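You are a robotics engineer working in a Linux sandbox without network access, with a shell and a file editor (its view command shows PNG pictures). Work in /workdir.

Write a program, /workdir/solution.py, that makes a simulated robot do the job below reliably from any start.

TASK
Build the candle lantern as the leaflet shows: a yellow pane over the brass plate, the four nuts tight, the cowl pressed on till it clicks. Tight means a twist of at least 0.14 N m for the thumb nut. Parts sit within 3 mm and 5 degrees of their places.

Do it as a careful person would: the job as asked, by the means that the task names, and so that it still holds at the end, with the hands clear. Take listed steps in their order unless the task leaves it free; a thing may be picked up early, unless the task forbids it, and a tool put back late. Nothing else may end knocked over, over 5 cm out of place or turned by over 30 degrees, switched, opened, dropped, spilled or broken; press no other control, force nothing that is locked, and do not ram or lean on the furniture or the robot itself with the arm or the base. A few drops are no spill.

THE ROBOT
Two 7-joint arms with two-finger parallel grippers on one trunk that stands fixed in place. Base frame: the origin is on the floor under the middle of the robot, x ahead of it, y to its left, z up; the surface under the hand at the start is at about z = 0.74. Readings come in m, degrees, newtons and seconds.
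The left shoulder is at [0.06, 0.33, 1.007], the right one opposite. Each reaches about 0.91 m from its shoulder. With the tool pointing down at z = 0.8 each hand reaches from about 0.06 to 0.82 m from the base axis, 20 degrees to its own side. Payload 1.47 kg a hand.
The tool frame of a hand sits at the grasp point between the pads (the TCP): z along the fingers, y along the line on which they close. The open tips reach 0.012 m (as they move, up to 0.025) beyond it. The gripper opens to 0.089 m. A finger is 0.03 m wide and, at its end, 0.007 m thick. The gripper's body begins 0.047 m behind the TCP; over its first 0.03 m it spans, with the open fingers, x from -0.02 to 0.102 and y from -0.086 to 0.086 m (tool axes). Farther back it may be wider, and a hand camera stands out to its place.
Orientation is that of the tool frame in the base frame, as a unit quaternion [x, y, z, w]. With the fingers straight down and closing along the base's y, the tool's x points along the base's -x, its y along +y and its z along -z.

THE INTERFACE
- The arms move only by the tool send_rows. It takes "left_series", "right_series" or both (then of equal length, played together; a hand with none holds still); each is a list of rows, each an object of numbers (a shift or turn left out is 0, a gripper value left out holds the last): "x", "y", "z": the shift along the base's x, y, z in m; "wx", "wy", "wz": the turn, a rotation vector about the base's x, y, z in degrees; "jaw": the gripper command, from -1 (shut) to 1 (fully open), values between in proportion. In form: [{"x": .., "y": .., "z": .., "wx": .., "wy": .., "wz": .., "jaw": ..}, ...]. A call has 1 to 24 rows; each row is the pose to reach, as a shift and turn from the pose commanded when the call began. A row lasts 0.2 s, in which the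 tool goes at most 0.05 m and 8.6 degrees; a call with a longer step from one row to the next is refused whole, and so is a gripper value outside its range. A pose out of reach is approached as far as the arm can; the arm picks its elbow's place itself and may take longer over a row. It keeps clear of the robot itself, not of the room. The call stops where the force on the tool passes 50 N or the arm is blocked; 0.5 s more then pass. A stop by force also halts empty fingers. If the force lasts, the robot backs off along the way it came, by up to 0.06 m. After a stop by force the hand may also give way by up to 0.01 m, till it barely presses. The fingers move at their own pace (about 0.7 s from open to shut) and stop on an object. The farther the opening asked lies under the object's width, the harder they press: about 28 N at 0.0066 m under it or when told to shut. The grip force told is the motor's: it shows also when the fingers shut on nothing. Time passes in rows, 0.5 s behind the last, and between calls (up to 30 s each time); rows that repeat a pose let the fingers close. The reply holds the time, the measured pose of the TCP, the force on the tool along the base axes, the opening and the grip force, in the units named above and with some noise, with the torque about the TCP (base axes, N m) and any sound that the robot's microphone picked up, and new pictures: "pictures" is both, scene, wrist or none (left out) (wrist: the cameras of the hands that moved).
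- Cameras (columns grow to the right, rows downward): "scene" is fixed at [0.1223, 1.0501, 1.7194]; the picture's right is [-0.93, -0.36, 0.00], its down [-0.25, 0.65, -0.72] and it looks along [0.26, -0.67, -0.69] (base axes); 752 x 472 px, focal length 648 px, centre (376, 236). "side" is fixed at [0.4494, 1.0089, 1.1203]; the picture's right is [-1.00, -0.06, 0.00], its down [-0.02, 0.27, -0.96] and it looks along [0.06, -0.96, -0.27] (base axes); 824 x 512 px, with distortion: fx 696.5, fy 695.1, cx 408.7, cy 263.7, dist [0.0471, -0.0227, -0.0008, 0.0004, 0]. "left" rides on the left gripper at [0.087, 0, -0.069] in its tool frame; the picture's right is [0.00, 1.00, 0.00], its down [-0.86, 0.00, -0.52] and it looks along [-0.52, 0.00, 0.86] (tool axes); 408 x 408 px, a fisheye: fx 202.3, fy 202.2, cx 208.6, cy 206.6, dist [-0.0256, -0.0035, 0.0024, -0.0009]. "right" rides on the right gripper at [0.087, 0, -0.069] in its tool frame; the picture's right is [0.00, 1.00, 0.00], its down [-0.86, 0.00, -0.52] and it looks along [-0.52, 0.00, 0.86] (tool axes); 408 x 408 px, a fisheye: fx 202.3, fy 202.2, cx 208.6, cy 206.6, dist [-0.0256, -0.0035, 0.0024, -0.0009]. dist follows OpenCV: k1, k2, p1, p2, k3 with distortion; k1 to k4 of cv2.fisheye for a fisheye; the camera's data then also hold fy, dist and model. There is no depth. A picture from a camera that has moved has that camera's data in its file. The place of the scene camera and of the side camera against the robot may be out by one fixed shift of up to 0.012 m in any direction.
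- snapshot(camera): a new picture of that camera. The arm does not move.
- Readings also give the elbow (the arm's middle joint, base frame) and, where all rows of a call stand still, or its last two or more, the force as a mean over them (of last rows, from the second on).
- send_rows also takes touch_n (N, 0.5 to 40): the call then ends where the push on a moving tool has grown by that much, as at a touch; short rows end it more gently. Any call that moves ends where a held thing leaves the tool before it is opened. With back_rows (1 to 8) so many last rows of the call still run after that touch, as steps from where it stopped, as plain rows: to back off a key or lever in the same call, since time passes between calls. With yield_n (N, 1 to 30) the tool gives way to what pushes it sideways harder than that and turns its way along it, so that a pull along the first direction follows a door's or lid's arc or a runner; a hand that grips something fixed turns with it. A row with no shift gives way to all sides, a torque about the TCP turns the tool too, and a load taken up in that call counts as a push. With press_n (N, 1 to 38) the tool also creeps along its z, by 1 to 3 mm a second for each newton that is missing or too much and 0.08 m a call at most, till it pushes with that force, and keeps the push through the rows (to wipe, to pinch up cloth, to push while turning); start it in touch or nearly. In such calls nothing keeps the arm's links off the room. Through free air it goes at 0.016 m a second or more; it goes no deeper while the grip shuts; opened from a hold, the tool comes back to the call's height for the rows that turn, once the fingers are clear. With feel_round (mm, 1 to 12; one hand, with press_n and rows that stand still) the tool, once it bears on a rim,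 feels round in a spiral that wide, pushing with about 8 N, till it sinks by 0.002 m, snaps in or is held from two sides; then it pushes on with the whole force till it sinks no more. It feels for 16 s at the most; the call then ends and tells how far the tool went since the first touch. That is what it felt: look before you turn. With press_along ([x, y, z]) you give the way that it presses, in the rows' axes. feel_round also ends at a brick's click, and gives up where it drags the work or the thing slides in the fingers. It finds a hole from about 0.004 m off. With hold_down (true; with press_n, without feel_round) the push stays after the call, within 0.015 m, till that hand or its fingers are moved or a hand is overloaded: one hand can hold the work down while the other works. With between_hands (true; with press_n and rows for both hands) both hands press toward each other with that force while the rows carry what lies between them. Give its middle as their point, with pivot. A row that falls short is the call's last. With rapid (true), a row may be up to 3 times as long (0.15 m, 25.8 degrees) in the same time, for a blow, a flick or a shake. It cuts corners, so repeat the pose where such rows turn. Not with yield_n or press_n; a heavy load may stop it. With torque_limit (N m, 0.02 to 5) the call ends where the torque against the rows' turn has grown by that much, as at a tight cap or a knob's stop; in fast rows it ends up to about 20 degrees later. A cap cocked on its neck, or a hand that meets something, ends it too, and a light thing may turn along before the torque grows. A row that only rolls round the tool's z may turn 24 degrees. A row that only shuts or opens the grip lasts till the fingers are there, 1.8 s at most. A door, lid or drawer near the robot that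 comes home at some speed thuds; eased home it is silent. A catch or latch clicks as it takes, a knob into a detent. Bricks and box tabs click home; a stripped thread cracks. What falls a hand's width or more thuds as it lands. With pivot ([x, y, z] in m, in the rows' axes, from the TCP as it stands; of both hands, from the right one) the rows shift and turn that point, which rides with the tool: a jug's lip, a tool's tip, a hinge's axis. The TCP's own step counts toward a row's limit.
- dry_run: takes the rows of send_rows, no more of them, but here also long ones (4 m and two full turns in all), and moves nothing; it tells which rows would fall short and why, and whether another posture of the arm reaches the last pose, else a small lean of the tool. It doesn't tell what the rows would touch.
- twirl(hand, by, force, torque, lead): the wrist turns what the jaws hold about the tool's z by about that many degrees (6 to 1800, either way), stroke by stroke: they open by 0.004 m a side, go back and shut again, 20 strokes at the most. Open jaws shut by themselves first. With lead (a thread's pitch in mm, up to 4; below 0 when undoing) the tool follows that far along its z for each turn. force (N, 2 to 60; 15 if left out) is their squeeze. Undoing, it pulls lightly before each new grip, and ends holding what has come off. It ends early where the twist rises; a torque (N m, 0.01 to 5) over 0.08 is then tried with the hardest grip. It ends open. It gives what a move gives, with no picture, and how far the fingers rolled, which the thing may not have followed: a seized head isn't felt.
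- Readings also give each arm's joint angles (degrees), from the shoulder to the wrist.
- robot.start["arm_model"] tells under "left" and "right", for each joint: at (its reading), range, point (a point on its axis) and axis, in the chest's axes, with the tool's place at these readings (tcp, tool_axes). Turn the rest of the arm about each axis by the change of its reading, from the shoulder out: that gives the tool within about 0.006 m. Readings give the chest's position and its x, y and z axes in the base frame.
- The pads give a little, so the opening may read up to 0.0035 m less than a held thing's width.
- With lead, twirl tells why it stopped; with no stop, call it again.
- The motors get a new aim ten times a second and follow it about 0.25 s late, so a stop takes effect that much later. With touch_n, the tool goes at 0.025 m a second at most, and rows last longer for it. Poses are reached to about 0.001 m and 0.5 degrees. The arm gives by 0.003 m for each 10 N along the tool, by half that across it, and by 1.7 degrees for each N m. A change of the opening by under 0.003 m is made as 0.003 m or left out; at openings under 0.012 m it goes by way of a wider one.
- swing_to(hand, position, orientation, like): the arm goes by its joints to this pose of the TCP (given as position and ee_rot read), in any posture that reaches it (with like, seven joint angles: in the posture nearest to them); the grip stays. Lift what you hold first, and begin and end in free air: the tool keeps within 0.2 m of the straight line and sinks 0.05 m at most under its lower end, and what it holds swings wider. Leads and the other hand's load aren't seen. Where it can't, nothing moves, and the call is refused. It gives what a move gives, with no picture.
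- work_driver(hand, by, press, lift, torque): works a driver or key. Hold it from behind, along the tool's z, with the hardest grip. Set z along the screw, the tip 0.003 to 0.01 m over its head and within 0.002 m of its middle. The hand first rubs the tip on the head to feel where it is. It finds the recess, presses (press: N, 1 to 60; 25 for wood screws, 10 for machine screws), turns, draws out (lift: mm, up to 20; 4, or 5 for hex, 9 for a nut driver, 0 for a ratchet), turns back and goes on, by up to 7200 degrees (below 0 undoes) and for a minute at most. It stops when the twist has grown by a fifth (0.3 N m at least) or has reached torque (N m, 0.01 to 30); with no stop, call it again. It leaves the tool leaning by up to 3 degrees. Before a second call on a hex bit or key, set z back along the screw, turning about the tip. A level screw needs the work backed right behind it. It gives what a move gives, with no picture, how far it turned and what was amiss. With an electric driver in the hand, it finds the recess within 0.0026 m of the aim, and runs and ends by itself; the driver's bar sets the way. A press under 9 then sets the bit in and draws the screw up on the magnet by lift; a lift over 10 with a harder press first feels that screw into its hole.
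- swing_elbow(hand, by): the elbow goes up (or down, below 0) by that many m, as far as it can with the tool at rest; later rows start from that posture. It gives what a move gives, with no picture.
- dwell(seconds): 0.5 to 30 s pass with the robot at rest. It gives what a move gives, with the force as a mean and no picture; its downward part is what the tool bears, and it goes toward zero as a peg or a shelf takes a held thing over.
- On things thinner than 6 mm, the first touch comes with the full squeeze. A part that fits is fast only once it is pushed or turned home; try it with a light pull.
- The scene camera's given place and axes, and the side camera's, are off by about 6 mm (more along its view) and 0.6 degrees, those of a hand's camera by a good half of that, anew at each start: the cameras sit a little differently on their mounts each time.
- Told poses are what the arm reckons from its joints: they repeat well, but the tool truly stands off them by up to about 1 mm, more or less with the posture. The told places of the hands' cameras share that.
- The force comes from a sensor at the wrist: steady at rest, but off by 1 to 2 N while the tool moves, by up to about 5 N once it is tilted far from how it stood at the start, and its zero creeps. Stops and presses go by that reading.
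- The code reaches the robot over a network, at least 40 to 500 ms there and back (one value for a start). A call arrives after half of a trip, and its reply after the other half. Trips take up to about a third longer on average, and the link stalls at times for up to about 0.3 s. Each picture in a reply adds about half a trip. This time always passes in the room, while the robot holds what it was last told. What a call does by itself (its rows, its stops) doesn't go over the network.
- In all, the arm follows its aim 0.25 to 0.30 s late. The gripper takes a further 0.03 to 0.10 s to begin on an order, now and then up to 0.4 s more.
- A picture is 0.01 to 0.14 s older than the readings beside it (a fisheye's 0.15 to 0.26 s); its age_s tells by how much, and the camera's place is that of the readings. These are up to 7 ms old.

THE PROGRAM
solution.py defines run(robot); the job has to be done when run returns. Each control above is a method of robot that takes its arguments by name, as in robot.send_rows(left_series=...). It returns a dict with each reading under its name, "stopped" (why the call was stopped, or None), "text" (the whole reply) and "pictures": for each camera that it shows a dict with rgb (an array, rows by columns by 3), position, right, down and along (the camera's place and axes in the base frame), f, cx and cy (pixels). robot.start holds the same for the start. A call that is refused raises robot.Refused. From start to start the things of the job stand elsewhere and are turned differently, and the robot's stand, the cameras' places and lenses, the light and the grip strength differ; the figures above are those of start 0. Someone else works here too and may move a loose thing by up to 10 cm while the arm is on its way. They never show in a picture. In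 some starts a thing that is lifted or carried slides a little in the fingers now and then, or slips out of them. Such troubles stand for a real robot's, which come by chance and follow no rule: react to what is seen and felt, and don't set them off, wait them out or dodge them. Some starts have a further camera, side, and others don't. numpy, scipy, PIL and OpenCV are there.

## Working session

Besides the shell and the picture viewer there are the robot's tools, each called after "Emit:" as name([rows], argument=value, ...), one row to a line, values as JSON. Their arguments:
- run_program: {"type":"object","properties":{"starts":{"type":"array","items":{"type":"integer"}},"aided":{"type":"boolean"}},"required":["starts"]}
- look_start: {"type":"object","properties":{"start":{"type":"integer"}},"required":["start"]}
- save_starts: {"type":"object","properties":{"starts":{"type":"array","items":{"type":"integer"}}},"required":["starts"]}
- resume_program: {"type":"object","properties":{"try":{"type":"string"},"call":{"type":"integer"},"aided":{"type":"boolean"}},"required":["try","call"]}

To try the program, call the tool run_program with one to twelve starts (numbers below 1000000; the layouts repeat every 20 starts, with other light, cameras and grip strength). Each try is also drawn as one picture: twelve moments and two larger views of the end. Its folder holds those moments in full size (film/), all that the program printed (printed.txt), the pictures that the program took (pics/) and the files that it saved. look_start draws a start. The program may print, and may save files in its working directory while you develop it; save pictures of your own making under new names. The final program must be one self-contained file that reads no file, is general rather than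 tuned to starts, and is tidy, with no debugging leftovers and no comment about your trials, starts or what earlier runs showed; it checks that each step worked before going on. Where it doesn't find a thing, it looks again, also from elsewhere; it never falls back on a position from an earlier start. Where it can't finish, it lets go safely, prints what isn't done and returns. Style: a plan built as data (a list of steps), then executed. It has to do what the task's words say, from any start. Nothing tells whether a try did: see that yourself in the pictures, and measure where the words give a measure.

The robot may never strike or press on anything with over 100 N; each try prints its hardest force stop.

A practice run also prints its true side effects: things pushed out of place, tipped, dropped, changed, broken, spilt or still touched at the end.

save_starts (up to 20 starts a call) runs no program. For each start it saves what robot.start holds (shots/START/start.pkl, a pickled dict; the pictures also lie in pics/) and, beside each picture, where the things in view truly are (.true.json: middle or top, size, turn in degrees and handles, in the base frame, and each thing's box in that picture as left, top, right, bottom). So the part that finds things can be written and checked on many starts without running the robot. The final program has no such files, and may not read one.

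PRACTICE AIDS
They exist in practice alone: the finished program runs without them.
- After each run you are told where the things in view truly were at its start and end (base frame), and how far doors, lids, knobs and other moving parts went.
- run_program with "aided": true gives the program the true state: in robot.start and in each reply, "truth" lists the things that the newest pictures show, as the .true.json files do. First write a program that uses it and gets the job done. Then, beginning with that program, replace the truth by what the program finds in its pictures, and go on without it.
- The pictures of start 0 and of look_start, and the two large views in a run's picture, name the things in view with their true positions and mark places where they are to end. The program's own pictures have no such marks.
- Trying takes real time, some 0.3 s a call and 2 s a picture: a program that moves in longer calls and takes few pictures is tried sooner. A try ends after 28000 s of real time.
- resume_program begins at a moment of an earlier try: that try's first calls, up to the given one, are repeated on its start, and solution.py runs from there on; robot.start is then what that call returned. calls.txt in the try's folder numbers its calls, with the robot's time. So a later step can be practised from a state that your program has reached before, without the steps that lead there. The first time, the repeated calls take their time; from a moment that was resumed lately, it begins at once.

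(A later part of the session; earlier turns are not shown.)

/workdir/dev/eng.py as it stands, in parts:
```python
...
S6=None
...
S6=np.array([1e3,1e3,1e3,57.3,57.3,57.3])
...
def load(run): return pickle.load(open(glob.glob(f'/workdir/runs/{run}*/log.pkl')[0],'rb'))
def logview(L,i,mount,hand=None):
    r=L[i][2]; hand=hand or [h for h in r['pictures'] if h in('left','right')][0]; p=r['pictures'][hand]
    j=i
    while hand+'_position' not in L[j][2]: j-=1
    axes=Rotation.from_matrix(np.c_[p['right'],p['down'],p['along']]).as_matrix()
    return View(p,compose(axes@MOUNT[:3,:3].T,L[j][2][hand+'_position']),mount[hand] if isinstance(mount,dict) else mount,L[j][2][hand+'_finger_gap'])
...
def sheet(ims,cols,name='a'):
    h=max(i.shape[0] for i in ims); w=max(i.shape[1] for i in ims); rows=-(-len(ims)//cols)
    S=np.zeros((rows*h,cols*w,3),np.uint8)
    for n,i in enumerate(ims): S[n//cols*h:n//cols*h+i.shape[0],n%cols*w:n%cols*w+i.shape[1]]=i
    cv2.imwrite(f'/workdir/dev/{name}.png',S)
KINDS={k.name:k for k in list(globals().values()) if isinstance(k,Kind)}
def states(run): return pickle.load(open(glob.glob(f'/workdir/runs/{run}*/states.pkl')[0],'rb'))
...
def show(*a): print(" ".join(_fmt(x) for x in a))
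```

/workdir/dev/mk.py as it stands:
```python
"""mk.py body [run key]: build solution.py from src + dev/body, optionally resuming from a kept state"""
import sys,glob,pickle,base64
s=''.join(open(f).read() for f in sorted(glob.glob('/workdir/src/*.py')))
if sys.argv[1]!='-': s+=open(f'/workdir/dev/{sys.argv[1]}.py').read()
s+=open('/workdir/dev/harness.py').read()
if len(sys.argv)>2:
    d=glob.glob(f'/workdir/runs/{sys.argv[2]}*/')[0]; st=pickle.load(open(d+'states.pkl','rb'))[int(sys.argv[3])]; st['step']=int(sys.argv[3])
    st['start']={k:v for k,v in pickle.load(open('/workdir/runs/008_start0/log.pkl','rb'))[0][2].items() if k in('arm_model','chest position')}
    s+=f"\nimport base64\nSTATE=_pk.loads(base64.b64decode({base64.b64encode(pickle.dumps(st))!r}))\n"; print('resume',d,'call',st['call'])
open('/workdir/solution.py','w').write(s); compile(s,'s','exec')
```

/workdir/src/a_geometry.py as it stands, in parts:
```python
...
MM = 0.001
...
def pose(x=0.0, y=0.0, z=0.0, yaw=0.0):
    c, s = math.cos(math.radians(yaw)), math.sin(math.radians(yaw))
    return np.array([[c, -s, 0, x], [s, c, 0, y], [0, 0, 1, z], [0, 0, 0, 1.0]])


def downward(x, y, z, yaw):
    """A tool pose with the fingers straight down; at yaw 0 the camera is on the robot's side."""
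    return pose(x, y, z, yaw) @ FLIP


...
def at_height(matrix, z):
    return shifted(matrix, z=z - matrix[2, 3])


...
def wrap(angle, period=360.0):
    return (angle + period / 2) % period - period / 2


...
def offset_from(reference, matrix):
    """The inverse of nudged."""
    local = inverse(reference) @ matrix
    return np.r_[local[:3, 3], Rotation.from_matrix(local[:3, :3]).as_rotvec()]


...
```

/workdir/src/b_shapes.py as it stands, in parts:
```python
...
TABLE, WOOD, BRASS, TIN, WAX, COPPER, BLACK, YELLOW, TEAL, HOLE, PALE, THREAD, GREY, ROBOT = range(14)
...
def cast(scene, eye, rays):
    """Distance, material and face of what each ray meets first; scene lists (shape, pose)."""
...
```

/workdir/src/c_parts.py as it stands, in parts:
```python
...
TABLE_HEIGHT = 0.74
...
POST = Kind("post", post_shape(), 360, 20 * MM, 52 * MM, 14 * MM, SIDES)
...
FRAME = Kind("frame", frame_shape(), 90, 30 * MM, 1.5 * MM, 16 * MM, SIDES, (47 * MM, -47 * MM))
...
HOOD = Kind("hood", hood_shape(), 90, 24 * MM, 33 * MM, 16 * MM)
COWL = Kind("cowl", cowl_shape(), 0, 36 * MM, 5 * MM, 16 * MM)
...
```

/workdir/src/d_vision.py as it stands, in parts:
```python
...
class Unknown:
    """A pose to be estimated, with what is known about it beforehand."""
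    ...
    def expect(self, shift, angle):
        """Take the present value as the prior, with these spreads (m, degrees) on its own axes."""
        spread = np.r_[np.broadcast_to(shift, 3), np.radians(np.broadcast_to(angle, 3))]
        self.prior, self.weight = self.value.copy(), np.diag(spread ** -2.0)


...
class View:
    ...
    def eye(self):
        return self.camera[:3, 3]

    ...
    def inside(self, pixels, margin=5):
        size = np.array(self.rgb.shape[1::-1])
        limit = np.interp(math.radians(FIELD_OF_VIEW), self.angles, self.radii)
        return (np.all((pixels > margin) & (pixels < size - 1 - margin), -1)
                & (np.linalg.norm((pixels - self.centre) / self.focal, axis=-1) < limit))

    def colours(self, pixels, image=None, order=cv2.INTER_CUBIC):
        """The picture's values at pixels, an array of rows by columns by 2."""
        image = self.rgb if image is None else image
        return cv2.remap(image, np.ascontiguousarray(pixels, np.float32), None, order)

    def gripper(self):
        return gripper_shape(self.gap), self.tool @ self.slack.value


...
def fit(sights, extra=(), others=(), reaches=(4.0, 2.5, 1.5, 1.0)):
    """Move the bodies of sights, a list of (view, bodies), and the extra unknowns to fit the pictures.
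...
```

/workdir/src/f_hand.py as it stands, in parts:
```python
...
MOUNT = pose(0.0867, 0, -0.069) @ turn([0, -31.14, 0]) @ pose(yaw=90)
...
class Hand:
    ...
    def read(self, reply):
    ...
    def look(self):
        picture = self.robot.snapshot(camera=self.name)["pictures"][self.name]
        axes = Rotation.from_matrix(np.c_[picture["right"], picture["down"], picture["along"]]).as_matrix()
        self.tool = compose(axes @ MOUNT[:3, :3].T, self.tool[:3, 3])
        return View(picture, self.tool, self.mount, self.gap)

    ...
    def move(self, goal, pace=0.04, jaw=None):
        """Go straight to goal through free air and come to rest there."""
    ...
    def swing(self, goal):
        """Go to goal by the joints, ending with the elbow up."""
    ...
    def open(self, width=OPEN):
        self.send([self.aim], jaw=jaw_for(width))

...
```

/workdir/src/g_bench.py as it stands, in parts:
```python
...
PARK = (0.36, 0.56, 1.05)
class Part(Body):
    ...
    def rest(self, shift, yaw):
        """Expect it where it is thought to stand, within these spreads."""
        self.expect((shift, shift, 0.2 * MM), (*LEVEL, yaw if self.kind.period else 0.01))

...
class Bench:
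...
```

View /workdir/dev/a.png

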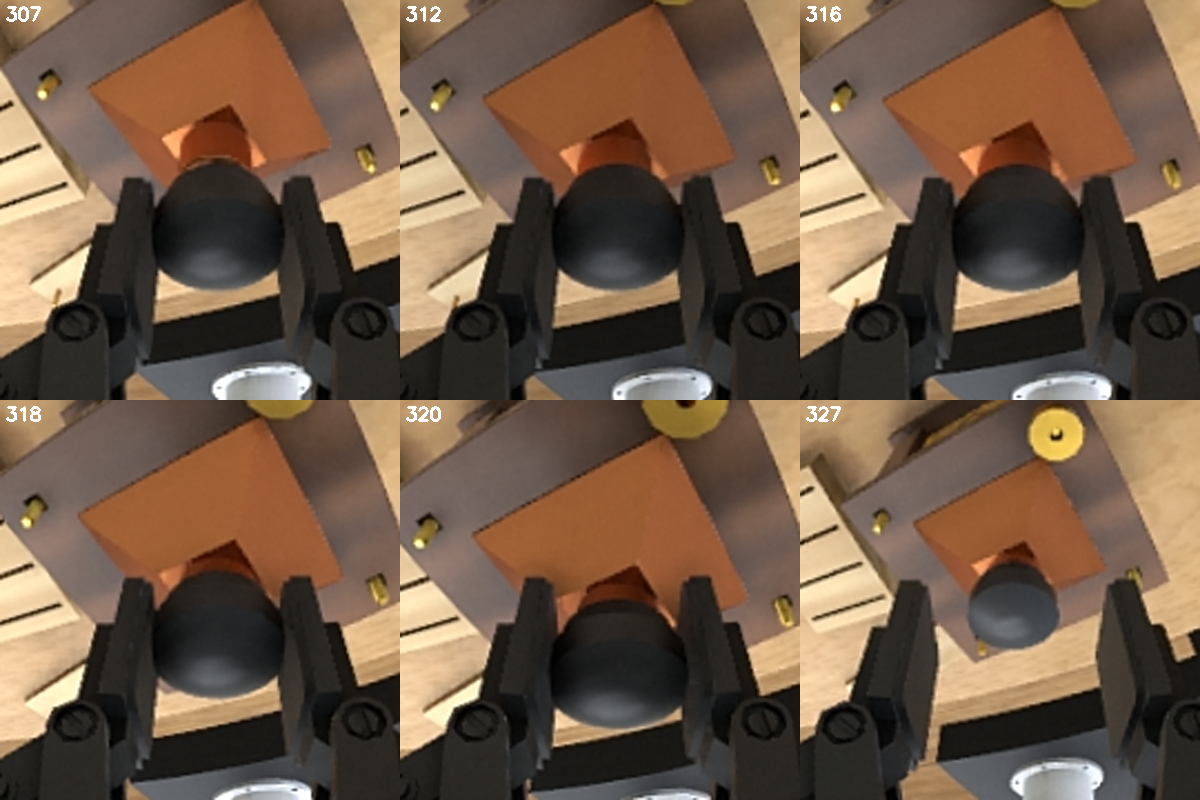

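View /workdir/runs/012_start0/film.png

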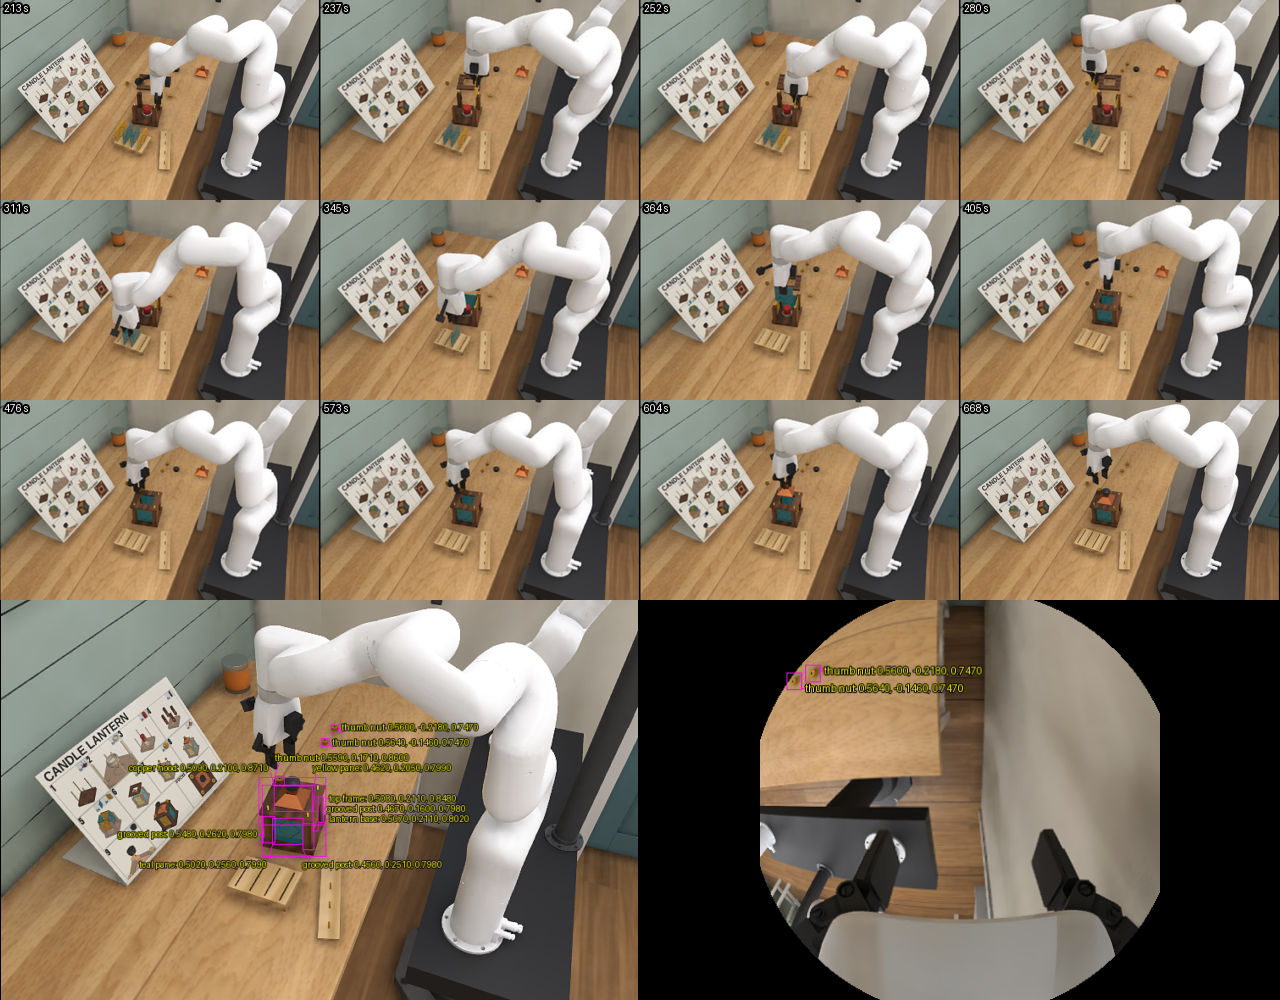

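```bash
cd /workdir; cat > dev/t12.py <<'EOF'
exec(open('/workdir/dev/eng.py').read())
L=load('012'); st=states('012')[17]
m=Unknown(st['hands'][0][0],MM,1)
v=logview(L,327,m)
P=[Part(KINDS[n],val) for n,val,seat in st['parts'] if seat is not None]
fr=[p for p in P if p.kind is FRAME][0]; ho=[p for p in P if p.kind is HOOD][0]; co=[p for p in P if p.kind is COWL][0]
fr.rest(3*MM,3); ho.expect((3*MM,3*MM,3*MM),(.1,.1,3)); co.expect((3*MM,3*MM,5*MM),(.1,.1,.01))
fit([(v,[fr,ho,co])],reaches=(6,4,2.5,1.5,1))
show(fr,ho,co)
co.value=at_height(ho.value,co.value[2,3]); co.expect((.1*MM,.1*MM,5*MM),(.1,.1,.01)); fit([(v,[co])],others=[(ho.shape,ho.value)],reaches=(4,2.5,1.5,1)); show(co)
EOF
python dev/t12.py
cat > dev/run3.py <<'EOF'

SURVEY={'left':[(0.36,0.44,-45),(0.54,0.42,-135),(0.54,0.20,135),(0.36,0.24,45)],'right':[(0.36,-0.38,45),(0.54,-0.36,135),(0.54,-0.14,-135),(0.36,-0.12,-45)]}
def run(robot):
    b=Bench(robot)
    for h in b.hands[::-1]: x,y,a=SURVEY[h.name][0]; h.swing(downward(x,y,1.05,a))
    for h in b.hands:
        for x,y,a in SURVEY[h.name]: h.move(downward(x,y,1.0,a)); h.look()
        h.move(downward(PARK[0], h.side * PARK[1], PARK[2], 180))
EOF
python dev/mk.py run3
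```

```text
[frame [508.33 210.9  842.32] yaw -82.44 n [ 0.02 -0.28] sup 0.81/220] [hood [508.93 210.97 846.35] yaw 97.37 n [ 0.02 -0.27] sup 0.52/153] [cowl [509.49 210.84 887.84] yaw 22.32 n [-0.01 -0.25] sup 0.97/78]
[cowl [508.96 211.03 887.23] yaw 97.37 n [ 0.03 -0.26] sup 0.94/78]
```

Emit:
run_program(starts=[20,22,24,25,26,27,29,31,32,33])

```text
start 20: the program ran to its end; ended at 38 s after 20 calls; force stops 0; side effects: none; picture: runs/013_start20/film.png
truly, at the start (base frame, m): lantern base middle [0.506, 0.211, 0.802], turned -80.0 degrees; candle dish middle [0.318, 0.106, 0.748], turned 151.0 degrees; stub candle middle [0.363, 0.032, 0.762], turned 137.0 degrees; grooved post middle [0.336, 0.442, 0.795], turned -72.0 degrees; yellow pane middle [0.452, 0.389, 0.791], turned -94.0 degrees; grooved post middle [0.352, 0.395, 0.795], turned 108.0 degrees; teal pane middle [0.487, 0.387, 0.791], turned -94.0 degrees; grooved post middle [0.367, 0.347, 0.795], turned 18.0 degrees; yellow pane middle [0.557, 0.382, 0.791], turned -94.0 degrees; grooved post middle [0.383, 0.3, 0.795], turned -72.0 degrees; teal pane middle [0.522, 0.384, 0.791], turned -94.0 degrees; top frame middle [0.596, -0.027, 0.745], turned -164.0 degrees; copper hood middle [0.346, -0.211, 0.765], turned 93.0 degrees; thumb nut middle [0.564, -0.146, 0.747], turned 83.0 degrees; thumb nut middle [0.56, -0.218, 0.747], turned -64.0 degrees; thumb nut middle [0.451, 0.039, 0.747], turned -175.0 degrees
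truly, at the end (base frame, m): lantern base middle [0.506, 0.211, 0.802], turned -80.0 degrees; candle dish middle [0.318, 0.106, 0.748], turned 151.0 degrees; stub candle middle [0.363, 0.032, 0.762], turned 137.0 degrees; grooved post middle [0.336, 0.442, 0.795], turned -72.0 degrees; yellow pane middle [0.452, 0.389, 0.791], turned -94.0 degrees; grooved post middle [0.352, 0.395, 0.795], turned 108.0 degrees; teal pane middle [0.487, 0.387, 0.791], turned -94.0 degrees; grooved post middle [0.367, 0.347, 0.795], turned 18.0 degrees; yellow pane middle [0.557, 0.382, 0.791], turned -94.0 degrees; grooved post middle [0.383, 0.3, 0.795], turned -72.0 degrees; teal pane middle [0.522, 0.384, 0.791], turned -94.0 degrees; top frame middle [0.596, -0.027, 0.745], turned -164.0 degrees; copper hood middle [0.346, -0.211, 0.765], turned 93.0 degrees; thumb nut middle [0.564, -0.146, 0.747], turned 83.0 degrees; thumb nut middle [0.56, -0.218, 0.747], turned -64.0 degrees; thumb nut middle [0.451, 0.039, 0.747], turned -175.0 degrees
calls 20 real 16 cpu 0

start 22: the program ran to its end; ended at 44 s after 20 calls; force stops 0; side effects: none; picture: runs/013_start22/film.png
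truly, at the start (base frame, m): lantern base middle [0.457, 0.171, 0.802], turned 81.0 degrees; candle dish middle [0.316, 0.041, 0.748], turned -37.0 degrees; stub candle middle [0.433, -0.208, 0.762], turned 33.0 degrees; grooved post middle [0.288, 0.472, 0.795], turned -80.0 degrees; yellow pane middle [0.47, 0.319, 0.791], turned -53.0 degrees; grooved post middle [0.297, 0.422, 0.795], turned 100.0 degrees; teal pane middle [0.498, 0.34, 0.791], turned -53.0 degrees; grooved post middle [0.306, 0.373, 0.795], turned 10.0 degrees; yellow pane middle [0.554, 0.382, 0.791], turned -53.0 degrees; grooved post middle [0.315, 0.324, 0.795], turned -80.0 degrees; teal pane middle [0.526, 0.361, 0.791], turned -53.0 degrees; top frame middle [0.474, -0.03, 0.745], turned 10.0 degrees; copper hood middle [0.33, -0.319, 0.765], turned -51.0 degrees; thumb nut middle [0.28, -0.02, 0.747], turned -104.0 degrees; thumb nut middle [0.338, -0.142, 0.747], turned -121.0 degrees; thumb nut middle [0.64, -0.146, 0.747], turned 141.0 degrees
truly, at the end (base frame, m): lantern base middle [0.457, 0.171, 0.802], turned 81.0 degrees; candle dish middle [0.316, 0.041, 0.748], turned -37.0 degrees; stub candle middle [0.433, -0.208, 0.762], turned 33.0 degrees; grooved post middle [0.288, 0.472, 0.795], turned -80.0 degrees; yellow pane middle [0.47, 0.319, 0.791], turned -53.0 degrees; grooved post middle [0.297, 0.422, 0.795], turned 100.0 degrees; teal pane middle [0.498, 0.34, 0.791], turned -53.0 degrees; grooved post middle [0.306, 0.373, 0.795], turned 10.0 degrees; yellow pane middle [0.554, 0.382, 0.791], turned -53.0 degrees; grooved post middle [0.315, 0.324, 0.795], turned -80.0 degrees; teal pane middle [0.526, 0.361, 0.791], turned -53.0 degrees; top frame middle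 [0.474, -0.03, 0.745], turned 10.0 degrees; copper hood middle [0.33, -0.319, 0.765], turned -51.0 degrees; thumb nut middle [0.28, -0.02, 0.747], turned -104.0 degrees; thumb nut middle [0.338, -0.142, 0.747], turned -121.0 degrees; thumb nut middle [0.64, -0.146, 0.747], turned 141.0 degrees
calls 20 real 17 cpu 0

start 24: the program ran to its end; ended at 44 s after 20 calls; force stops 0; side effects: none; picture: runs/013_start24/film.png
truly, at the start (base frame, m): lantern base middle [0.688, 0.046, 0.802], turned 143.0 degrees; candle dish middle [0.362, 0.12, 0.748], turned -169.0 degrees; stub candle middle [0.453, 0.102, 0.762], turned -23.0 degrees; grooved post middle [0.429, 0.365, 0.795], turned -90.0 degrees; yellow pane middle [0.502, 0.258, 0.791], turned -107.0 degrees; grooved post middle [0.429, 0.315, 0.795], turned 90.0 degrees; teal pane middle [0.536, 0.248, 0.791], turned -107.0 degrees; grooved post middle [0.429, 0.265, 0.795], turned 0.0 degrees; yellow pane middle [0.603, 0.227, 0.791], turned -107.0 degrees; grooved post middle [0.429, 0.215, 0.795], turned -90.0 degrees; teal pane middle [0.569, 0.237, 0.791], turned -107.0 degrees; top frame middle [0.571, -0.132, 0.745], turned -100.0 degrees; copper hood middle [0.507, -0.395, 0.765], turned -89.0 degrees; thumb nut middle [0.388, -0.012, 0.747], turned -54.0 degrees; thumb nut middle [0.758, -0.272, 0.747], turned 152.0 degrees; thumb nut middle [0.486, -0.022, 0.747], turned 97.0 degrees
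truly, at the end (base frame, m): lantern base middle [0.688, 0.046, 0.802], turned 143.0 degrees; candle dish middle [0.362, 0.12, 0.748], turned -169.0 degrees; stub candle middle [0.453, 0.102, 0.762], turned -23.0 degrees; grooved post middle [0.429, 0.365, 0.795], turned -90.0 degrees; yellow pane middle [0.502, 0.258, 0.791], turned -107.0 degrees; grooved post middle [0.429, 0.315, 0.795], turned 90.0 degrees; teal pane middle [0.536, 0.248, 0.791], turned -107.0 degrees; grooved post middle [0.429, 0.265, 0.795], turned 0.0 degrees; yellow pane middle [0.603, 0.227, 0.791], turned -107.0 degrees; grooved post middle [0.429, 0.215, 0.795], turned -90.0 degrees; teal pane middle [0.569, 0.237, 0.791], turned -107.0 degrees; top frame middle [0.571, -0.132, 0.745], turned -100.0 degrees; copper hood middle [0.507, -0.395, 0.765], turned -89.0 degrees; thumb nut middle [0.388, -0.012, 0.747], turned -54.0 degrees; thumb nut middle [0.758, -0.272, 0.747], turned 152.0 degrees; thumb nut middle [0.486, -0.022, 0.747], turned 97.0 degrees
calls 20 real 17 cpu 0

start 25: the program ran to its end; ended at 53 s after 20 calls; force stops 0; side effects: none; picture: runs/013_start25/film.png
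truly, at the start (base frame, m): lantern base middle [0.477, 0.109, 0.802], turned 80.0 degrees; candle dish middle [0.303, -0.055, 0.748], turned -92.0 degrees; stub candle middle [0.598, -0.167, 0.762], turned 113.0 degrees; grooved post middle [0.356, 0.265, 0.795], turned -93.0 degrees; yellow pane middle [0.486, 0.277, 0.791], turned -76.0 degrees; grooved post middle [0.354, 0.215, 0.795], turned 87.0 degrees; teal pane middle [0.52, 0.285, 0.791], turned -76.0 degrees; grooved post middle [0.352, 0.165, 0.795], turned -3.0 degrees; yellow pane middle [0.588, 0.302, 0.791], turned -76.0 degrees; grooved post middle [0.349, 0.115, 0.795], turned -93.0 degrees; teal pane middle [0.554, 0.294, 0.791], turned -76.0 degrees; top frame middle [0.472, -0.08, 0.745], turned 57.0 degrees; copper hood middle [0.308, -0.176, 0.765], turned 79.0 degrees; thumb nut middle [0.573, -0.261, 0.747], turned -136.0 degrees; thumb nut middle [0.294, -0.305, 0.747], turned 45.0 degrees; thumb nut middle [0.309, 0.017, 0.747], turned -173.0 degrees
truly, at the end (base frame, m): lantern base middle [0.477, 0.109, 0.802], turned 80.0 degrees; candle dish middle [0.303, -0.055, 0.748], turned -92.0 degrees; stub candle middle [0.598, -0.167, 0.762], turned 113.0 degrees; grooved post middle [0.356, 0.265, 0.795], turned -93.0 degrees; yellow pane middle [0.486, 0.277, 0.791], turned -76.0 degrees; grooved post middle [0.354, 0.215, 0.795], turned 87.0 degrees; teal pane middle [0.52, 0.285, 0.791], turned -76.0 degrees; grooved post middle [0.352, 0.165, 0.795], turned -3.0 degrees; yellow pane middle [0.588, 0.302, 0.791], turned -76.0 degrees; grooved post middle [0.349, 0.115, 0.795], turned -93.0 degrees; teal pane middle [0.554, 0.294, 0.791], turned -76.0 degrees; top frame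 middle [0.472, -0.08, 0.745], turned 57.0 degrees; copper hood middle [0.308, -0.176, 0.765], turned 79.0 degrees; thumb nut middle [0.573, -0.261, 0.747], turned -136.0 degrees; thumb nut middle [0.294, -0.305, 0.747], turned 45.0 degrees; thumb nut middle [0.309, 0.017, 0.747], turned -173.0 degrees
calls 20 real 19 cpu 0

start 26: the program ran to its end; ended at 50 s after 20 calls; force stops 0; side effects: none; picture: runs/013_start26/film.png
truly, at the start (base frame, m): lantern base middle [0.585, 0.052, 0.802], turned -160.0 degrees; candle dish middle [0.343, -0.144, 0.748], turned -105.0 degrees; stub candle middle [0.638, -0.219, 0.762], turned -20.0 degrees; grooved post middle [0.378, 0.34, 0.795], turned -90.0 degrees; yellow pane middle [0.471, 0.204, 0.791], turned -68.0 degrees; grooved post middle [0.379, 0.29, 0.795], turned 90.0 degrees; teal pane middle [0.503, 0.217, 0.791], turned -68.0 degrees; grooved post middle [0.379, 0.24, 0.795], turned 0.0 degrees; yellow pane middle [0.568, 0.243, 0.791], turned -68.0 degrees; grooved post middle [0.379, 0.19, 0.795], turned -90.0 degrees; teal pane middle [0.535, 0.23, 0.791], turned -68.0 degrees; top frame middle [0.465, -0.126, 0.745], turned -19.0 degrees; copper hood middle [0.489, -0.333, 0.765], turned -176.0 degrees; thumb nut middle [0.71, -0.018, 0.747], turned 139.0 degrees; thumb nut middle [0.409, -0.302, 0.747], turned -48.0 degrees; thumb nut middle [0.333, -0.058, 0.747], turned -174.0 degrees
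truly, at the end (base frame, m): lantern base middle [0.585, 0.052, 0.802], turned -160.0 degrees; candle dish middle [0.343, -0.144, 0.748], turned -105.0 degrees; stub candle middle [0.638, -0.219, 0.762], turned -20.0 degrees; grooved post middle [0.378, 0.34, 0.795], turned -90.0 degrees; yellow pane middle [0.471, 0.204, 0.791], turned -68.0 degrees; grooved post middle [0.379, 0.29, 0.795], turned 90.0 degrees; teal pane middle [0.503, 0.217, 0.791], turned -68.0 degrees; grooved post middle [0.379, 0.24, 0.795], turned 0.0 degrees; yellow pane middle [0.568, 0.243, 0.791], turned -68.0 degrees; grooved post middle [0.379, 0.19, 0.795], turned -90.0 degrees; teal pane middle [0.535, 0.23, 0.791], turned -68.0 degrees; top frame middle [0.465, -0.126, 0.745], turned -19.0 degrees; copper hood middle [0.489, -0.333, 0.765], turned -176.0 degrees; thumb nut middle [0.71, -0.018, 0.747], turned 139.0 degrees; thumb nut middle [0.409, -0.302, 0.747], turned -48.0 degrees; thumb nut middle [0.333, -0.058, 0.747], turned -174.0 degrees
calls 20 real 18 cpu 0

start 27: the program ran to its end; ended at 46 s after 20 calls; force stops 0; side effects: none; picture: runs/013_start27/film.png
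truly, at the start (base frame, m): lantern base middle [0.527, 0.12, 0.802], turned 88.0 degrees; candle dish middle [0.339, -0.022, 0.748], turned 70.0 degrees; stub candle middle [0.286, -0.255, 0.762], turned -165.0 degrees; grooved post middle [0.346, 0.296, 0.795], turned -104.0 degrees; yellow pane middle [0.418, 0.275, 0.791], turned -74.0 degrees; grooved post middle [0.334, 0.247, 0.795], turned 76.0 degrees; teal pane middle [0.452, 0.285, 0.791], turned -74.0 degrees; grooved post middle [0.322, 0.199, 0.795], turned -14.0 degrees; yellow pane middle [0.519, 0.304, 0.791], turned -74.0 degrees; grooved post middle [0.311, 0.15, 0.795], turned -104.0 degrees; teal pane middle [0.486, 0.294, 0.791], turned -74.0 degrees; top frame middle [0.521, -0.185, 0.745], turned -7.0 degrees; copper hood middle [0.593, -0.379, 0.765], turned 154.0 degrees; thumb nut middle [0.305, -0.451, 0.747], turned -127.0 degrees; thumb nut middle [0.464, -0.307, 0.747], turned -144.0 degrees; thumb nut middle [0.645, -0.167, 0.747], turned -109.0 degrees
truly, at the end (base frame, m): lantern base middle [0.527, 0.12, 0.802], turned 88.0 degrees; candle dish middle [0.339, -0.022, 0.748], turned 70.0 degrees; stub candle middle [0.286, -0.255, 0.762], turned -165.0 degrees; grooved post middle [0.346, 0.296, 0.795], turned -104.0 degrees; yellow pane middle [0.418, 0.275, 0.791], turned -74.0 degrees; grooved post middle [0.334, 0.247, 0.795], turned 76.0 degrees; teal pane middle [0.452, 0.285, 0.791], turned -74.0 degrees; grooved post middle [0.322, 0.199, 0.795], turned -14.0 degrees; yellow pane middle [0.519, 0.304, 0.791], turned -74.0 degrees; grooved post middle [0.311, 0.15, 0.795], turned -104.0 degrees; teal pane middle [0.486, 0.294, 0.791], turned -74.0 degrees; top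 frame middle [0.521, -0.185, 0.745], turned -7.0 degrees; copper hood middle [0.593, -0.379, 0.765], turned 154.0 degrees; thumb nut middle [0.305, -0.451, 0.747], turned -127.0 degrees; thumb nut middle [0.464, -0.307, 0.747], turned -144.0 degrees; thumb nut middle [0.645, -0.167, 0.747], turned -109.0 degrees
calls 20 real 18 cpu 0

start 29: the program ran to its end; ended at 46 s after 20 calls; force stops 0; side effects: none; picture: runs/013_start29/film.png
truly, at the start (base frame, m): lantern base middle [0.557, 0.219, 0.802], turned 3.0 degrees; candle dish middle [0.569, 0.027, 0.748], turned -52.0 degrees; stub candle middle [0.285, -0.063, 0.762], turned -163.0 degrees; grooved post middle [0.423, 0.415, 0.795], turned -96.0 degrees; yellow pane middle [0.498, 0.383, 0.791], turned -105.0 degrees; grooved post middle [0.418, 0.365, 0.795], turned 84.0 degrees; teal pane middle [0.531, 0.374, 0.791], turned -105.0 degrees; grooved post middle [0.413, 0.315, 0.795], turned -6.0 degrees; yellow pane middle [0.599, 0.356, 0.791], turned -105.0 degrees; grooved post middle [0.408, 0.265, 0.795], turned -96.0 degrees; teal pane middle [0.565, 0.365, 0.791], turned -105.0 degrees; top frame middle [0.424, 0.008, 0.745], turned 48.0 degrees; copper hood middle [0.412, -0.152, 0.765], turned -56.0 degrees; thumb nut middle [0.431, 0.199, 0.747], turned -47.0 degrees; thumb nut middle [0.315, 0.187, 0.747], turned 117.0 degrees; thumb nut middle [0.328, -0.19, 0.747], turned -91.0 degrees
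truly, at the end (base frame, m): lantern base middle [0.557, 0.219, 0.802], turned 3.0 degrees; candle dish middle [0.569, 0.027, 0.748], turned -52.0 degrees; stub candle middle [0.285, -0.063, 0.762], turned -163.0 degrees; grooved post middle [0.423, 0.415, 0.795], turned -96.0 degrees; yellow pane middle [0.498, 0.383, 0.791], turned -105.0 degrees; grooved post middle [0.418, 0.365, 0.795], turned 84.0 degrees; teal pane middle [0.531, 0.374, 0.791], turned -105.0 degrees; grooved post middle [0.413, 0.315, 0.795], turned -6.0 degrees; yellow pane middle [0.599, 0.356, 0.791], turned -105.0 degrees; grooved post middle [0.408, 0.265, 0.795], turned -96.0 degrees; teal pane middle [0.565, 0.365, 0.791], turned -105.0 degrees; top frame middle [0.424, 0.008, 0.745], turned 48.0 degrees; copper hood middle [0.412, -0.152, 0.765], turned -56.0 degrees; thumb nut middle [0.431, 0.199, 0.747], turned -47.0 degrees; thumb nut middle [0.315, 0.187, 0.747], turned 117.0 degrees; thumb nut middle [0.328, -0.19, 0.747], turned -91.0 degrees
calls 20 real 18 cpu 0

start 31: the program ran to its end; ended at 48 s after 20 calls; force stops 0; side effects: none; picture: runs/013_start31/film.png
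truly, at the start (base frame, m): lantern base middle [0.586, 0.219, 0.802], turned 173.0 degrees; candle dish middle [0.288, 0.143, 0.748], turned -20.0 degrees; stub candle middle [0.356, 0.205, 0.762], turned 11.0 degrees; grooved post middle [0.312, 0.464, 0.795], turned -89.0 degrees; yellow pane middle [0.417, 0.379, 0.791], turned -68.0 degrees; grooved post middle [0.313, 0.414, 0.795], turned 91.0 degrees; teal pane middle [0.449, 0.392, 0.791], turned -68.0 degrees; grooved post middle [0.314, 0.364, 0.795], turned 1.0 degrees; yellow pane middle [0.514, 0.419, 0.791], turned -68.0 degrees; grooved post middle [0.316, 0.314, 0.795], turned -89.0 degrees; teal pane middle [0.482, 0.406, 0.791], turned -68.0 degrees; top frame middle [0.527, -0.146, 0.745], turned 166.0 degrees; copper hood middle [0.596, -0.332, 0.765], turned -49.0 degrees; thumb nut middle [0.343, -0.274, 0.747], turned -142.0 degrees; thumb nut middle [0.308, 0.07, 0.747], turned 42.0 degrees; thumb nut middle [0.344, -0.112, 0.747], turned 49.0 degrees
truly, at the end (base frame, m): lantern base middle [0.586, 0.219, 0.802], turned 173.0 degrees; candle dish middle [0.288, 0.143, 0.748], turned -20.0 degrees; stub candle middle [0.356, 0.205, 0.762], turned 11.0 degrees; grooved post middle [0.312, 0.464, 0.795], turned -89.0 degrees; yellow pane middle [0.417, 0.379, 0.791], turned -68.0 degrees; grooved post middle [0.313, 0.414, 0.795], turned 91.0 degrees; teal pane middle [0.449, 0.392, 0.791], turned -68.0 degrees; grooved post middle [0.314, 0.364, 0.795], turned 1.0 degrees; yellow pane middle [0.514, 0.419, 0.791], turned -68.0 degrees; grooved post middle [0.316, 0.314, 0.795], turned -89.0 degrees; teal pane middle [0.482, 0.406, 0.791], turned -68.0 degrees; top frame middle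 [0.527, -0.146, 0.745], turned 166.0 degrees; copper hood middle [0.596, -0.332, 0.765], turned -49.0 degrees; thumb nut middle [0.343, -0.274, 0.747], turned -142.0 degrees; thumb nut middle [0.308, 0.07, 0.747], turned 42.0 degrees; thumb nut middle [0.344, -0.112, 0.747], turned 49.0 degrees
calls 20 real 19 cpu 0

start 32: the program ran to its end; ended at 47 s after 20 calls; force stops 0; side effects: none; picture: runs/013_start32/film.png
truly, at the start (base frame, m): lantern base middle [0.395, 0.12, 0.802], turned -47.0 degrees; candle dish middle [0.553, 0.172, 0.748], turned 25.0 degrees; stub candle middle [0.252, 0.229, 0.762], turned -121.0 degrees; grooved post middle [0.3, 0.453, 0.795], turned -98.0 degrees; yellow pane middle [0.405, 0.312, 0.791], turned -83.0 degrees; grooved post middle [0.293, 0.403, 0.795], turned 82.0 degrees; teal pane middle [0.44, 0.316, 0.791], turned -83.0 degrees; grooved post middle [0.286, 0.354, 0.795], turned -8.0 degrees; yellow pane middle [0.51, 0.324, 0.791], turned -83.0 degrees; grooved post middle [0.279, 0.304, 0.795], turned -98.0 degrees; teal pane middle [0.475, 0.32, 0.791], turned -83.0 degrees; top frame middle [0.437, -0.123, 0.745], turned 86.0 degrees; copper hood middle [0.458, -0.334, 0.765], turned 97.0 degrees; thumb nut middle [0.542, -0.32, 0.747], turned 66.0 degrees; thumb nut middle [0.604, -0.186, 0.747], turned 164.0 degrees; thumb nut middle [0.293, -0.346, 0.747], turned 176.0 degrees
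truly, at the end (base frame, m): lantern base middle [0.395, 0.12, 0.802], turned -47.0 degrees; candle dish middle [0.553, 0.172, 0.748], turned 25.0 degrees; stub candle middle [0.252, 0.229, 0.762], turned -121.0 degrees; grooved post middle [0.3, 0.453, 0.795], turned -98.0 degrees; yellow pane middle [0.405, 0.312, 0.791], turned -83.0 degrees; grooved post middle [0.293, 0.403, 0.795], turned 82.0 degrees; teal pane middle [0.44, 0.316, 0.791], turned -83.0 degrees; grooved post middle [0.286, 0.354, 0.795], turned -8.0 degrees; yellow pane middle [0.51, 0.324, 0.791], turned -83.0 degrees; grooved post middle [0.279, 0.304, 0.795], turned -98.0 degrees; teal pane middle [0.475, 0.32, 0.791], turned -83.0 degrees; top frame middle [0.437, -0.123, 0.745], turned 86.0 degrees; copper hood middle [0.458, -0.334, 0.765], turned 97.0 degrees; thumb nut middle [0.542, -0.32, 0.747], turned 66.0 degrees; thumb nut middle [0.604, -0.186, 0.747], turned 164.0 degrees; thumb nut middle [0.293, -0.346, 0.747], turned 176.0 degrees
calls 20 real 18 cpu 1

start 33: the program ran to its end; ended at 44 s after 20 calls; force stops 0; side effects: none; picture: runs/013_start33/film.png
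truly, at the start (base frame, m): lantern base middle [0.487, 0.073, 0.802], turned -126.0 degrees; candle dish middle [0.325, 0.147, 0.748], turned 14.0 degrees; stub candle middle [0.33, -0.228, 0.762], turned 6.0 degrees; grooved post middle [0.347, 0.45, 0.795], turned -57.0 degrees; yellow pane middle [0.506, 0.259, 0.791], turned -78.0 degrees; grooved post middle [0.374, 0.408, 0.795], turned 123.0 degrees; teal pane middle [0.54, 0.266, 0.791], turned -78.0 degrees; grooved post middle [0.402, 0.366, 0.795], turned 33.0 degrees; yellow pane middle [0.608, 0.28, 0.791], turned -78.0 degrees; grooved post middle [0.429, 0.324, 0.795], turned -57.0 degrees; teal pane middle [0.574, 0.273, 0.791], turned -78.0 degrees; top frame middle [0.395, -0.348, 0.745], turned 83.0 degrees; copper hood middle [0.628, -0.248, 0.765], turned -151.0 degrees; thumb nut middle [0.305, -0.118, 0.747], turned 15.0 degrees; thumb nut middle [0.429, -0.15, 0.747], turned 112.0 degrees; thumb nut middle [0.25, 0.114, 0.747], turned -98.0 degrees
truly, at the end (base frame, m): lantern base middle [0.487, 0.073, 0.802], turned -126.0 degrees; candle dish middle [0.325, 0.147, 0.748], turned 14.0 degrees; stub candle middle [0.33, -0.228, 0.762], turned 6.0 degrees; grooved post middle [0.347, 0.45, 0.795], turned -57.0 degrees; yellow pane middle [0.506, 0.259, 0.791], turned -78.0 degrees; grooved post middle [0.374, 0.408, 0.795], turned 123.0 degrees; teal pane middle [0.54, 0.266, 0.791], turned -78.0 degrees; grooved post middle [0.402, 0.366, 0.795], turned 33.0 degrees; yellow pane middle [0.608, 0.28, 0.791], turned -78.0 degrees; grooved post middle [0.429, 0.324, 0.795], turned -57.0 degrees; teal pane middle [0.574, 0.273, 0.791], turned -78.0 degrees; top frame middle [0.395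, -0.348, 0.745], turned 83.0 degrees; copper hood middle [0.628, -0.248, 0.765], turned -151.0 degrees; thumb nut middle [0.305, -0.118, 0.747], turned 15.0 degrees; thumb nut middle [0.429, -0.15, 0.747], turned 112.0 degrees; thumb nut middle [0.25, 0.114, 0.747], turned -98.0 degrees
calls 20 real 17 cpu 0
```

```bash
cd /workdir; cat >> dev/eng.py <<'EOF'
TN={'lantern base':'base','candle dish':'dish','stub candle':'candle','grooved post':'post','yellow pane':'yellow pane','teal pane':'teal pane','top frame':'frame','copper hood':'hood','thumb nut':'nut'}
def truth(start):
    out={}
    for f in glob.glob(f'/workdir/shots/{start%20}/pics/*.true.json'):
        for t in json.load(open(f))['things']:
            if t['name'] in TN: out[(t['name'],*t['centre'])]=(KINDS[TN[t['name']]],pose(*t['centre'][:2],t['foot_top_z'][0],t['yaw']))
    return list(out.values())
def survey_views(d):
    L=pickle.load(open(d+'/log.pkl','rb')); M={h:Unknown(MOUNT,4*MM,0.4) for h in('left','right')}
    return [logview(L,i,M) for i in range(1,len(L)) if L[i][0]=='snapshot'],M
SURVEYS=sorted(glob.glob('/workdir/runs/013_*')+glob.glob('/workdir/runs/006_*'))
def startof(d): return int(d.split('start')[-1])
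EOF
cat > dev/t13.py <<'EOF'
exec(open('/workdir/dev/eng.py').read())
data={}
for d in SURVEYS:
    V,M=survey_views(d); P=[]
    for k,v in truth(startof(d)):
        p=Part(k,v); 
        if k is POST: p.value=v
        p.rest(1.5*MM,1.5); P.append(p)
    fit([(v,P) for v in V],[v.slack for v in V]+list(M.values()),reaches=(6,3,1.5))
    print(d[-8:],*[(offset_from(MOUNT,m.value)*S6).round(1) for m in M.values()],' '.join(f'{p.kind.name[:2]}{p.support:.2f}' for p in P))
    px=np.mgrid[:408,:408][::-1].reshape(2,-1).T.astype(float)
    for n,v in enumerate(V):
        rays=v.rays(px); dep,mat,_=cast([(p.shape,p.value) for p in P]+[v.gripper()],v.eye,rays)
        spot=v.eye+rays*((TABLE_HEIGHT-v.eye[2])/np.minimum(rays[:,2],-1e-3))[:,None]
        ok=v.inside(px)&((mat!=TABLE)|np.all((spot[:,:2]>(0.24,-0.48))&(spot[:,:2]<(0.62,0.6)),1))
        lab=np.where(ok,mat,-1).reshape(408,408)
        pure=ndimage.minimum_filter(lab,3)==ndimage.maximum_filter(lab,3)
        for m in range(14):
            c=v.rgb[pure&(lab==m)]
            if len(c): data.setdefault(m,[]).append(c[::max(1,len(c)//1500)])
pickle.dump({m:np.vstack(c) for m,c in data.items()},open('dev/colours.pkl','wb'))
EOF
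time python dev/t13.py | cut -c1-220; cat > dev/t14.py <<'EOF'
exec(open('/workdir/dev/eng.py').read())
D=pickle.load(open('dev/colours.pkl','rb')); N='TABLE WOOD BRASS TIN WAX COPPER BLACK YELLOW TEAL HOLE PALE THREAD GREY ROBOT'.split()
ims=[]
for m in (0,1,2,3,12,4,5,7,8,13):
    c=D[m].clip(1,400); hsv=cv2.cvtColor((c/255).astype(np.float32)[None],cv2.COLOR_RGB2HSV)[0]; h=wrap(hsv[:,0]-90)+90
    print(N[m],len(c),'H',np.percentile(h,[1,5,50,95,99]).round(0),'S',np.percentile(hsv[:,1],[1,5,50,95,99]).round(2),'V',np.percentile(hsv[:,2],[1,5,50,95,99]).round(2))
    a=np.histogram2d(hsv[:,1],h,(140,300),((0,1),(-30,70) if m!=8 else (-90,270)))[0]; b=np.histogram2d(hsv[:,1],hsv[:,2],(140,300),((0,1),(0,1.2)))[0]
    im=np.vstack([np.log1p(x)/np.log1p(x).max() for x in(a,b)]); im=cv2.applyColorMap((im*255).astype(np.uint8),cv2.COLORMAP_INFERNO); im[140]=90; im[:,0]=255; cv2.putText(im,N[m],(5,15),0,0.5,(255,255,255),1); ims.append(im)
sheet(ims,5)
EOF
python dev/t14.py
```

```text
6_start1 [-2.6  0.3  4.9  0.3  0.2  0.2] [-0.7 -0.4 -4.1  0.2  0.2  0. ] ba0.85 di0.46 ca1.00 po0.94 ye0.83 po0.97 te0.66 po0.97 ye0.81 po0.99 te0.74 fr0.96 ho0.92 nu0.77 nu0.90 nu0.84
_start10 [ 4.   2.7 -2.  -0.4 -0.2 -0. ] [ 4.1  5.  -3.8  0.  -0.   0. ] ba0.78 di0.42 ca0.98 po0.95 ye0.47 po0.95 te0.54 po0.97 ye0.74 po0.94 te0.75 fr0.91 ho0.83 nu0.87 nu0.86 nu0.83
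_start14 [ 2.4  2.3 -1.1 -0.2 -0.1 -0.3] [-3.   3.3 -3.3  0.1  0.   0.5] ba0.84 di0.65 ca1.00 po0.93 ye0.67 po0.97 te0.86 po0.96 ye0.60 po0.96 te0.67 fr0.93 ho0.83 nu0.73 nu0.83 nu0.80
_start17 [ 1.4  1.9  2.8  0.1 -0.1  0.1] [ 0.1  3.3 -2.2  0.  -0.4  0.2] ba0.85 di0.63 ca1.00 po0.87 ye0.61 po0.90 te0.77 po0.96 ye0.59 po0.95 te0.73 fr0.93 ho0.84 nu0.91 nu0.85 nu0.74
6_start3 [ 1.5  2.6 -6.4 -0.1 -0.  -0. ] [-1.8  3.8  3.3 -0.3 -0.  -0.3] ba0.89 di0.68 ca1.00 po0.99 ye0.60 po0.97 te0.61 po0.98 ye0.72 po0.99 te0.75 fr0.96 ho0.95 nu0.95 nu0.96 nu0.84
6_start8 [ 2.7 -0.   6.1  0.2  0.  -0.1] [ 1.1  1.2 -2.6  0.1  0.1 -0.1] ba0.77 di0.38 ca1.00 po0.99 ye0.69 po0.99 te0.68 po0.98 ye0.75 po0.95 te0.84 fr0.94 ho0.86 nu0.84 nu0.95 nu0.79
_start20 [ 2.9  1.7  1.4 -0.3 -0.   0. ] [-1.  -2.8  2.  -0.1  0.  -0.4] ba0.87 di0.65 ca0.99 po0.95 ye0.71 po0.98 te0.70 po0.99 ye0.70 po0.98 te0.64 fr0.96 ho0.85 nu0.85 nu0.86 nu0.90
_start22 [ 2.7 -1.7 -5.8 -0.   0.3  0.1] [ 4.2  3.1 -6.2 -0.2 -0.  -0.4] ba0.82 di0.59 ca1.00 po0.91 ye0.78 po0.91 te0.79 po0.93 ye0.58 po0.99 te0.71 fr0.95 ho0.96 nu0.81 nu0.88 nu0.84
_start24 [ 1.5 -2.4 -2.4  0.1  0.2 -0. ] [-2.6 -0.7  1.6  0.  -0.2 -0.1] ba0.84 di0.57 ca1.00 po0.97 ye0.72 po0.98 te0.66 po1.00 ye0.61 po0.98 te0.69 fr0.98 ho0.86 nu0.88 nu0.97 nu0.92
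_start25 [-1.5  2.7 -1.3 -0.  -0.  -0.5] [ 1.7 -1.6 -0.8 -0.2  0.4 -0.4] ba0.86 di0.57 ca0.99 po0.96 ye0.60 po0.98 te0.69 po0.97 ye0.75 po0.96 te0.80 fr0.95 ho0.85 nu0.90 nu0.88 nu0.87
_start26 [-1.3 -3.4  3.9  0.1  0.1  0.1] [ 2.1  3.   1.1 -0.2  0.2  0.2] ba0.86 di0.57 ca1.00 po0.98 ye0.69 po0.98 te0.71 po0.97 ye0.70 po0.97 te0.74 fr0.96 ho0.86 nu0.96 nu0.96 nu0.92
_start27 [-0.2  1.9  5.7 -0.2 -0.  -0.3] [-1.4 -2.8  0.5 -0.2  0.2 -0.1] ba0.77 di0.64 ca0.96 po0.98 ye0.74 po0.97 te0.66 po0.97 ye0.67 po0.96 te0.72 fr0.94 ho0.79 nu0.88 nu0.90 nu0.87
_start29 [-1.  -0.7 -4.5 -0.  -0.4 -0.2] [-2.8 -2.8  5.5 -0.1  0.2 -0.2] ba0.79 di0.57 ca0.98 po0.96 ye0.59 po0.98 te0.65 po0.99 ye0.76 po0.98 te0.79 fr0.95 ho0.88 nu0.89 nu0.84 nu0.95
_start31 [ 1.4 -0.1 -6.7 -0.3  0.1  0. ] [ 0.4 -3.8 -7.9 -0.1  0.3 -0.2] ba0.89 di0.58 ca1.00 po0.97 ye0.67 po0.98 te0.72 po0.98 ye0.76 po0.95 te0.90 fr0.95 ho0.88 nu0.83 nu0.83 nu0.69
_start32 [ 0.7  0.6 -5.1  0.3 -0.2 -0.3] [ 1.4  0.7 -6.5  0.2  0.4  0.4] ba0.83 di0.62 ca0.98 po0.97 ye0.60 po0.94 te0.81 po0.98 ye0.62 po0.96 te0.73 fr0.98 ho0.85 nu0.92 nu0.86 nu0.93
_start33 [-0.1  3.8 -5.3 -0.1 -0.  -0.1] [ 2.   0.1 -3.1 -0.3 -0.  -0.1] ba0.84 di0.65 ca1.00 po0.96 ye0.57 po0.98 te0.65 po1.00 ye0.68 po0.97 te0.71 fr0.99 ho0.90 nu0.87 nu0.90 nu0.85
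TABLE 177526 H [27. 30. 33. 35. 39.] S [0.12 0.37 0.45 0.5  0.53] V [0.25 0.52 0.77 0.86 0.9 ]
WOOD 200683 H [19. 20. 24. 28. 30.] S [0.26 0.31 0.48 0.69 0.8 ] V [0.16 0.21 0.42 0.55 0.59]
BRASS 10783 H [28. 32. 42. 54. 61.] S [0.36 0.46 0.66 0.84 0.91] V [0.4  0.49 0.7  1.02 1.06]
TIN 3984 H [27. 29. 33. 38. 42.] S [0.07 0.12 0.28 0.47 0.51] V [0.33 0.37 0.53 0.84 0.94]
GREY 16428 H [32. 37. 45. 54. 64.] S [0.03 0.05 0.08 0.15 0.2 ] V [0.35 0.44 0.67 0.83 0.91]
WAX 24527 H [ 2.  2.  4. 10. 13.] S [0.55 0.6  0.72 0.81 0.84] V [0.31 0.37 0.71 0.84 0.86]
COPPER 55096 H [18. 20. 22. 25. 30.] S [0.52 0.61 0.71 0.84 0.91] V [0.44 0.5  0.61 0.93 1.02]
YELLOW 66391 H [33. 34. 38. 42. 43.] S [0.38 0.45 0.75 0.87 0.9 ] V [0.44 0.5  0.65 0.76 0.82]
TEAL 63140 H [ 37.  40. 157. 182. 184.] S [0.13 0.15 0.33 0.56 0.63] V [0.26 0.29 0.39 0.58 0.7 ]
ROBOT 178066 H [-66.   3.  41. 219. 254.] S [0.   0.01 0.09 0.39 0.51] V [0.05 0.11 0.61 0.89 0.94]
real	0m43.072s
user	0m57.900s
sys	0m0.856s
```

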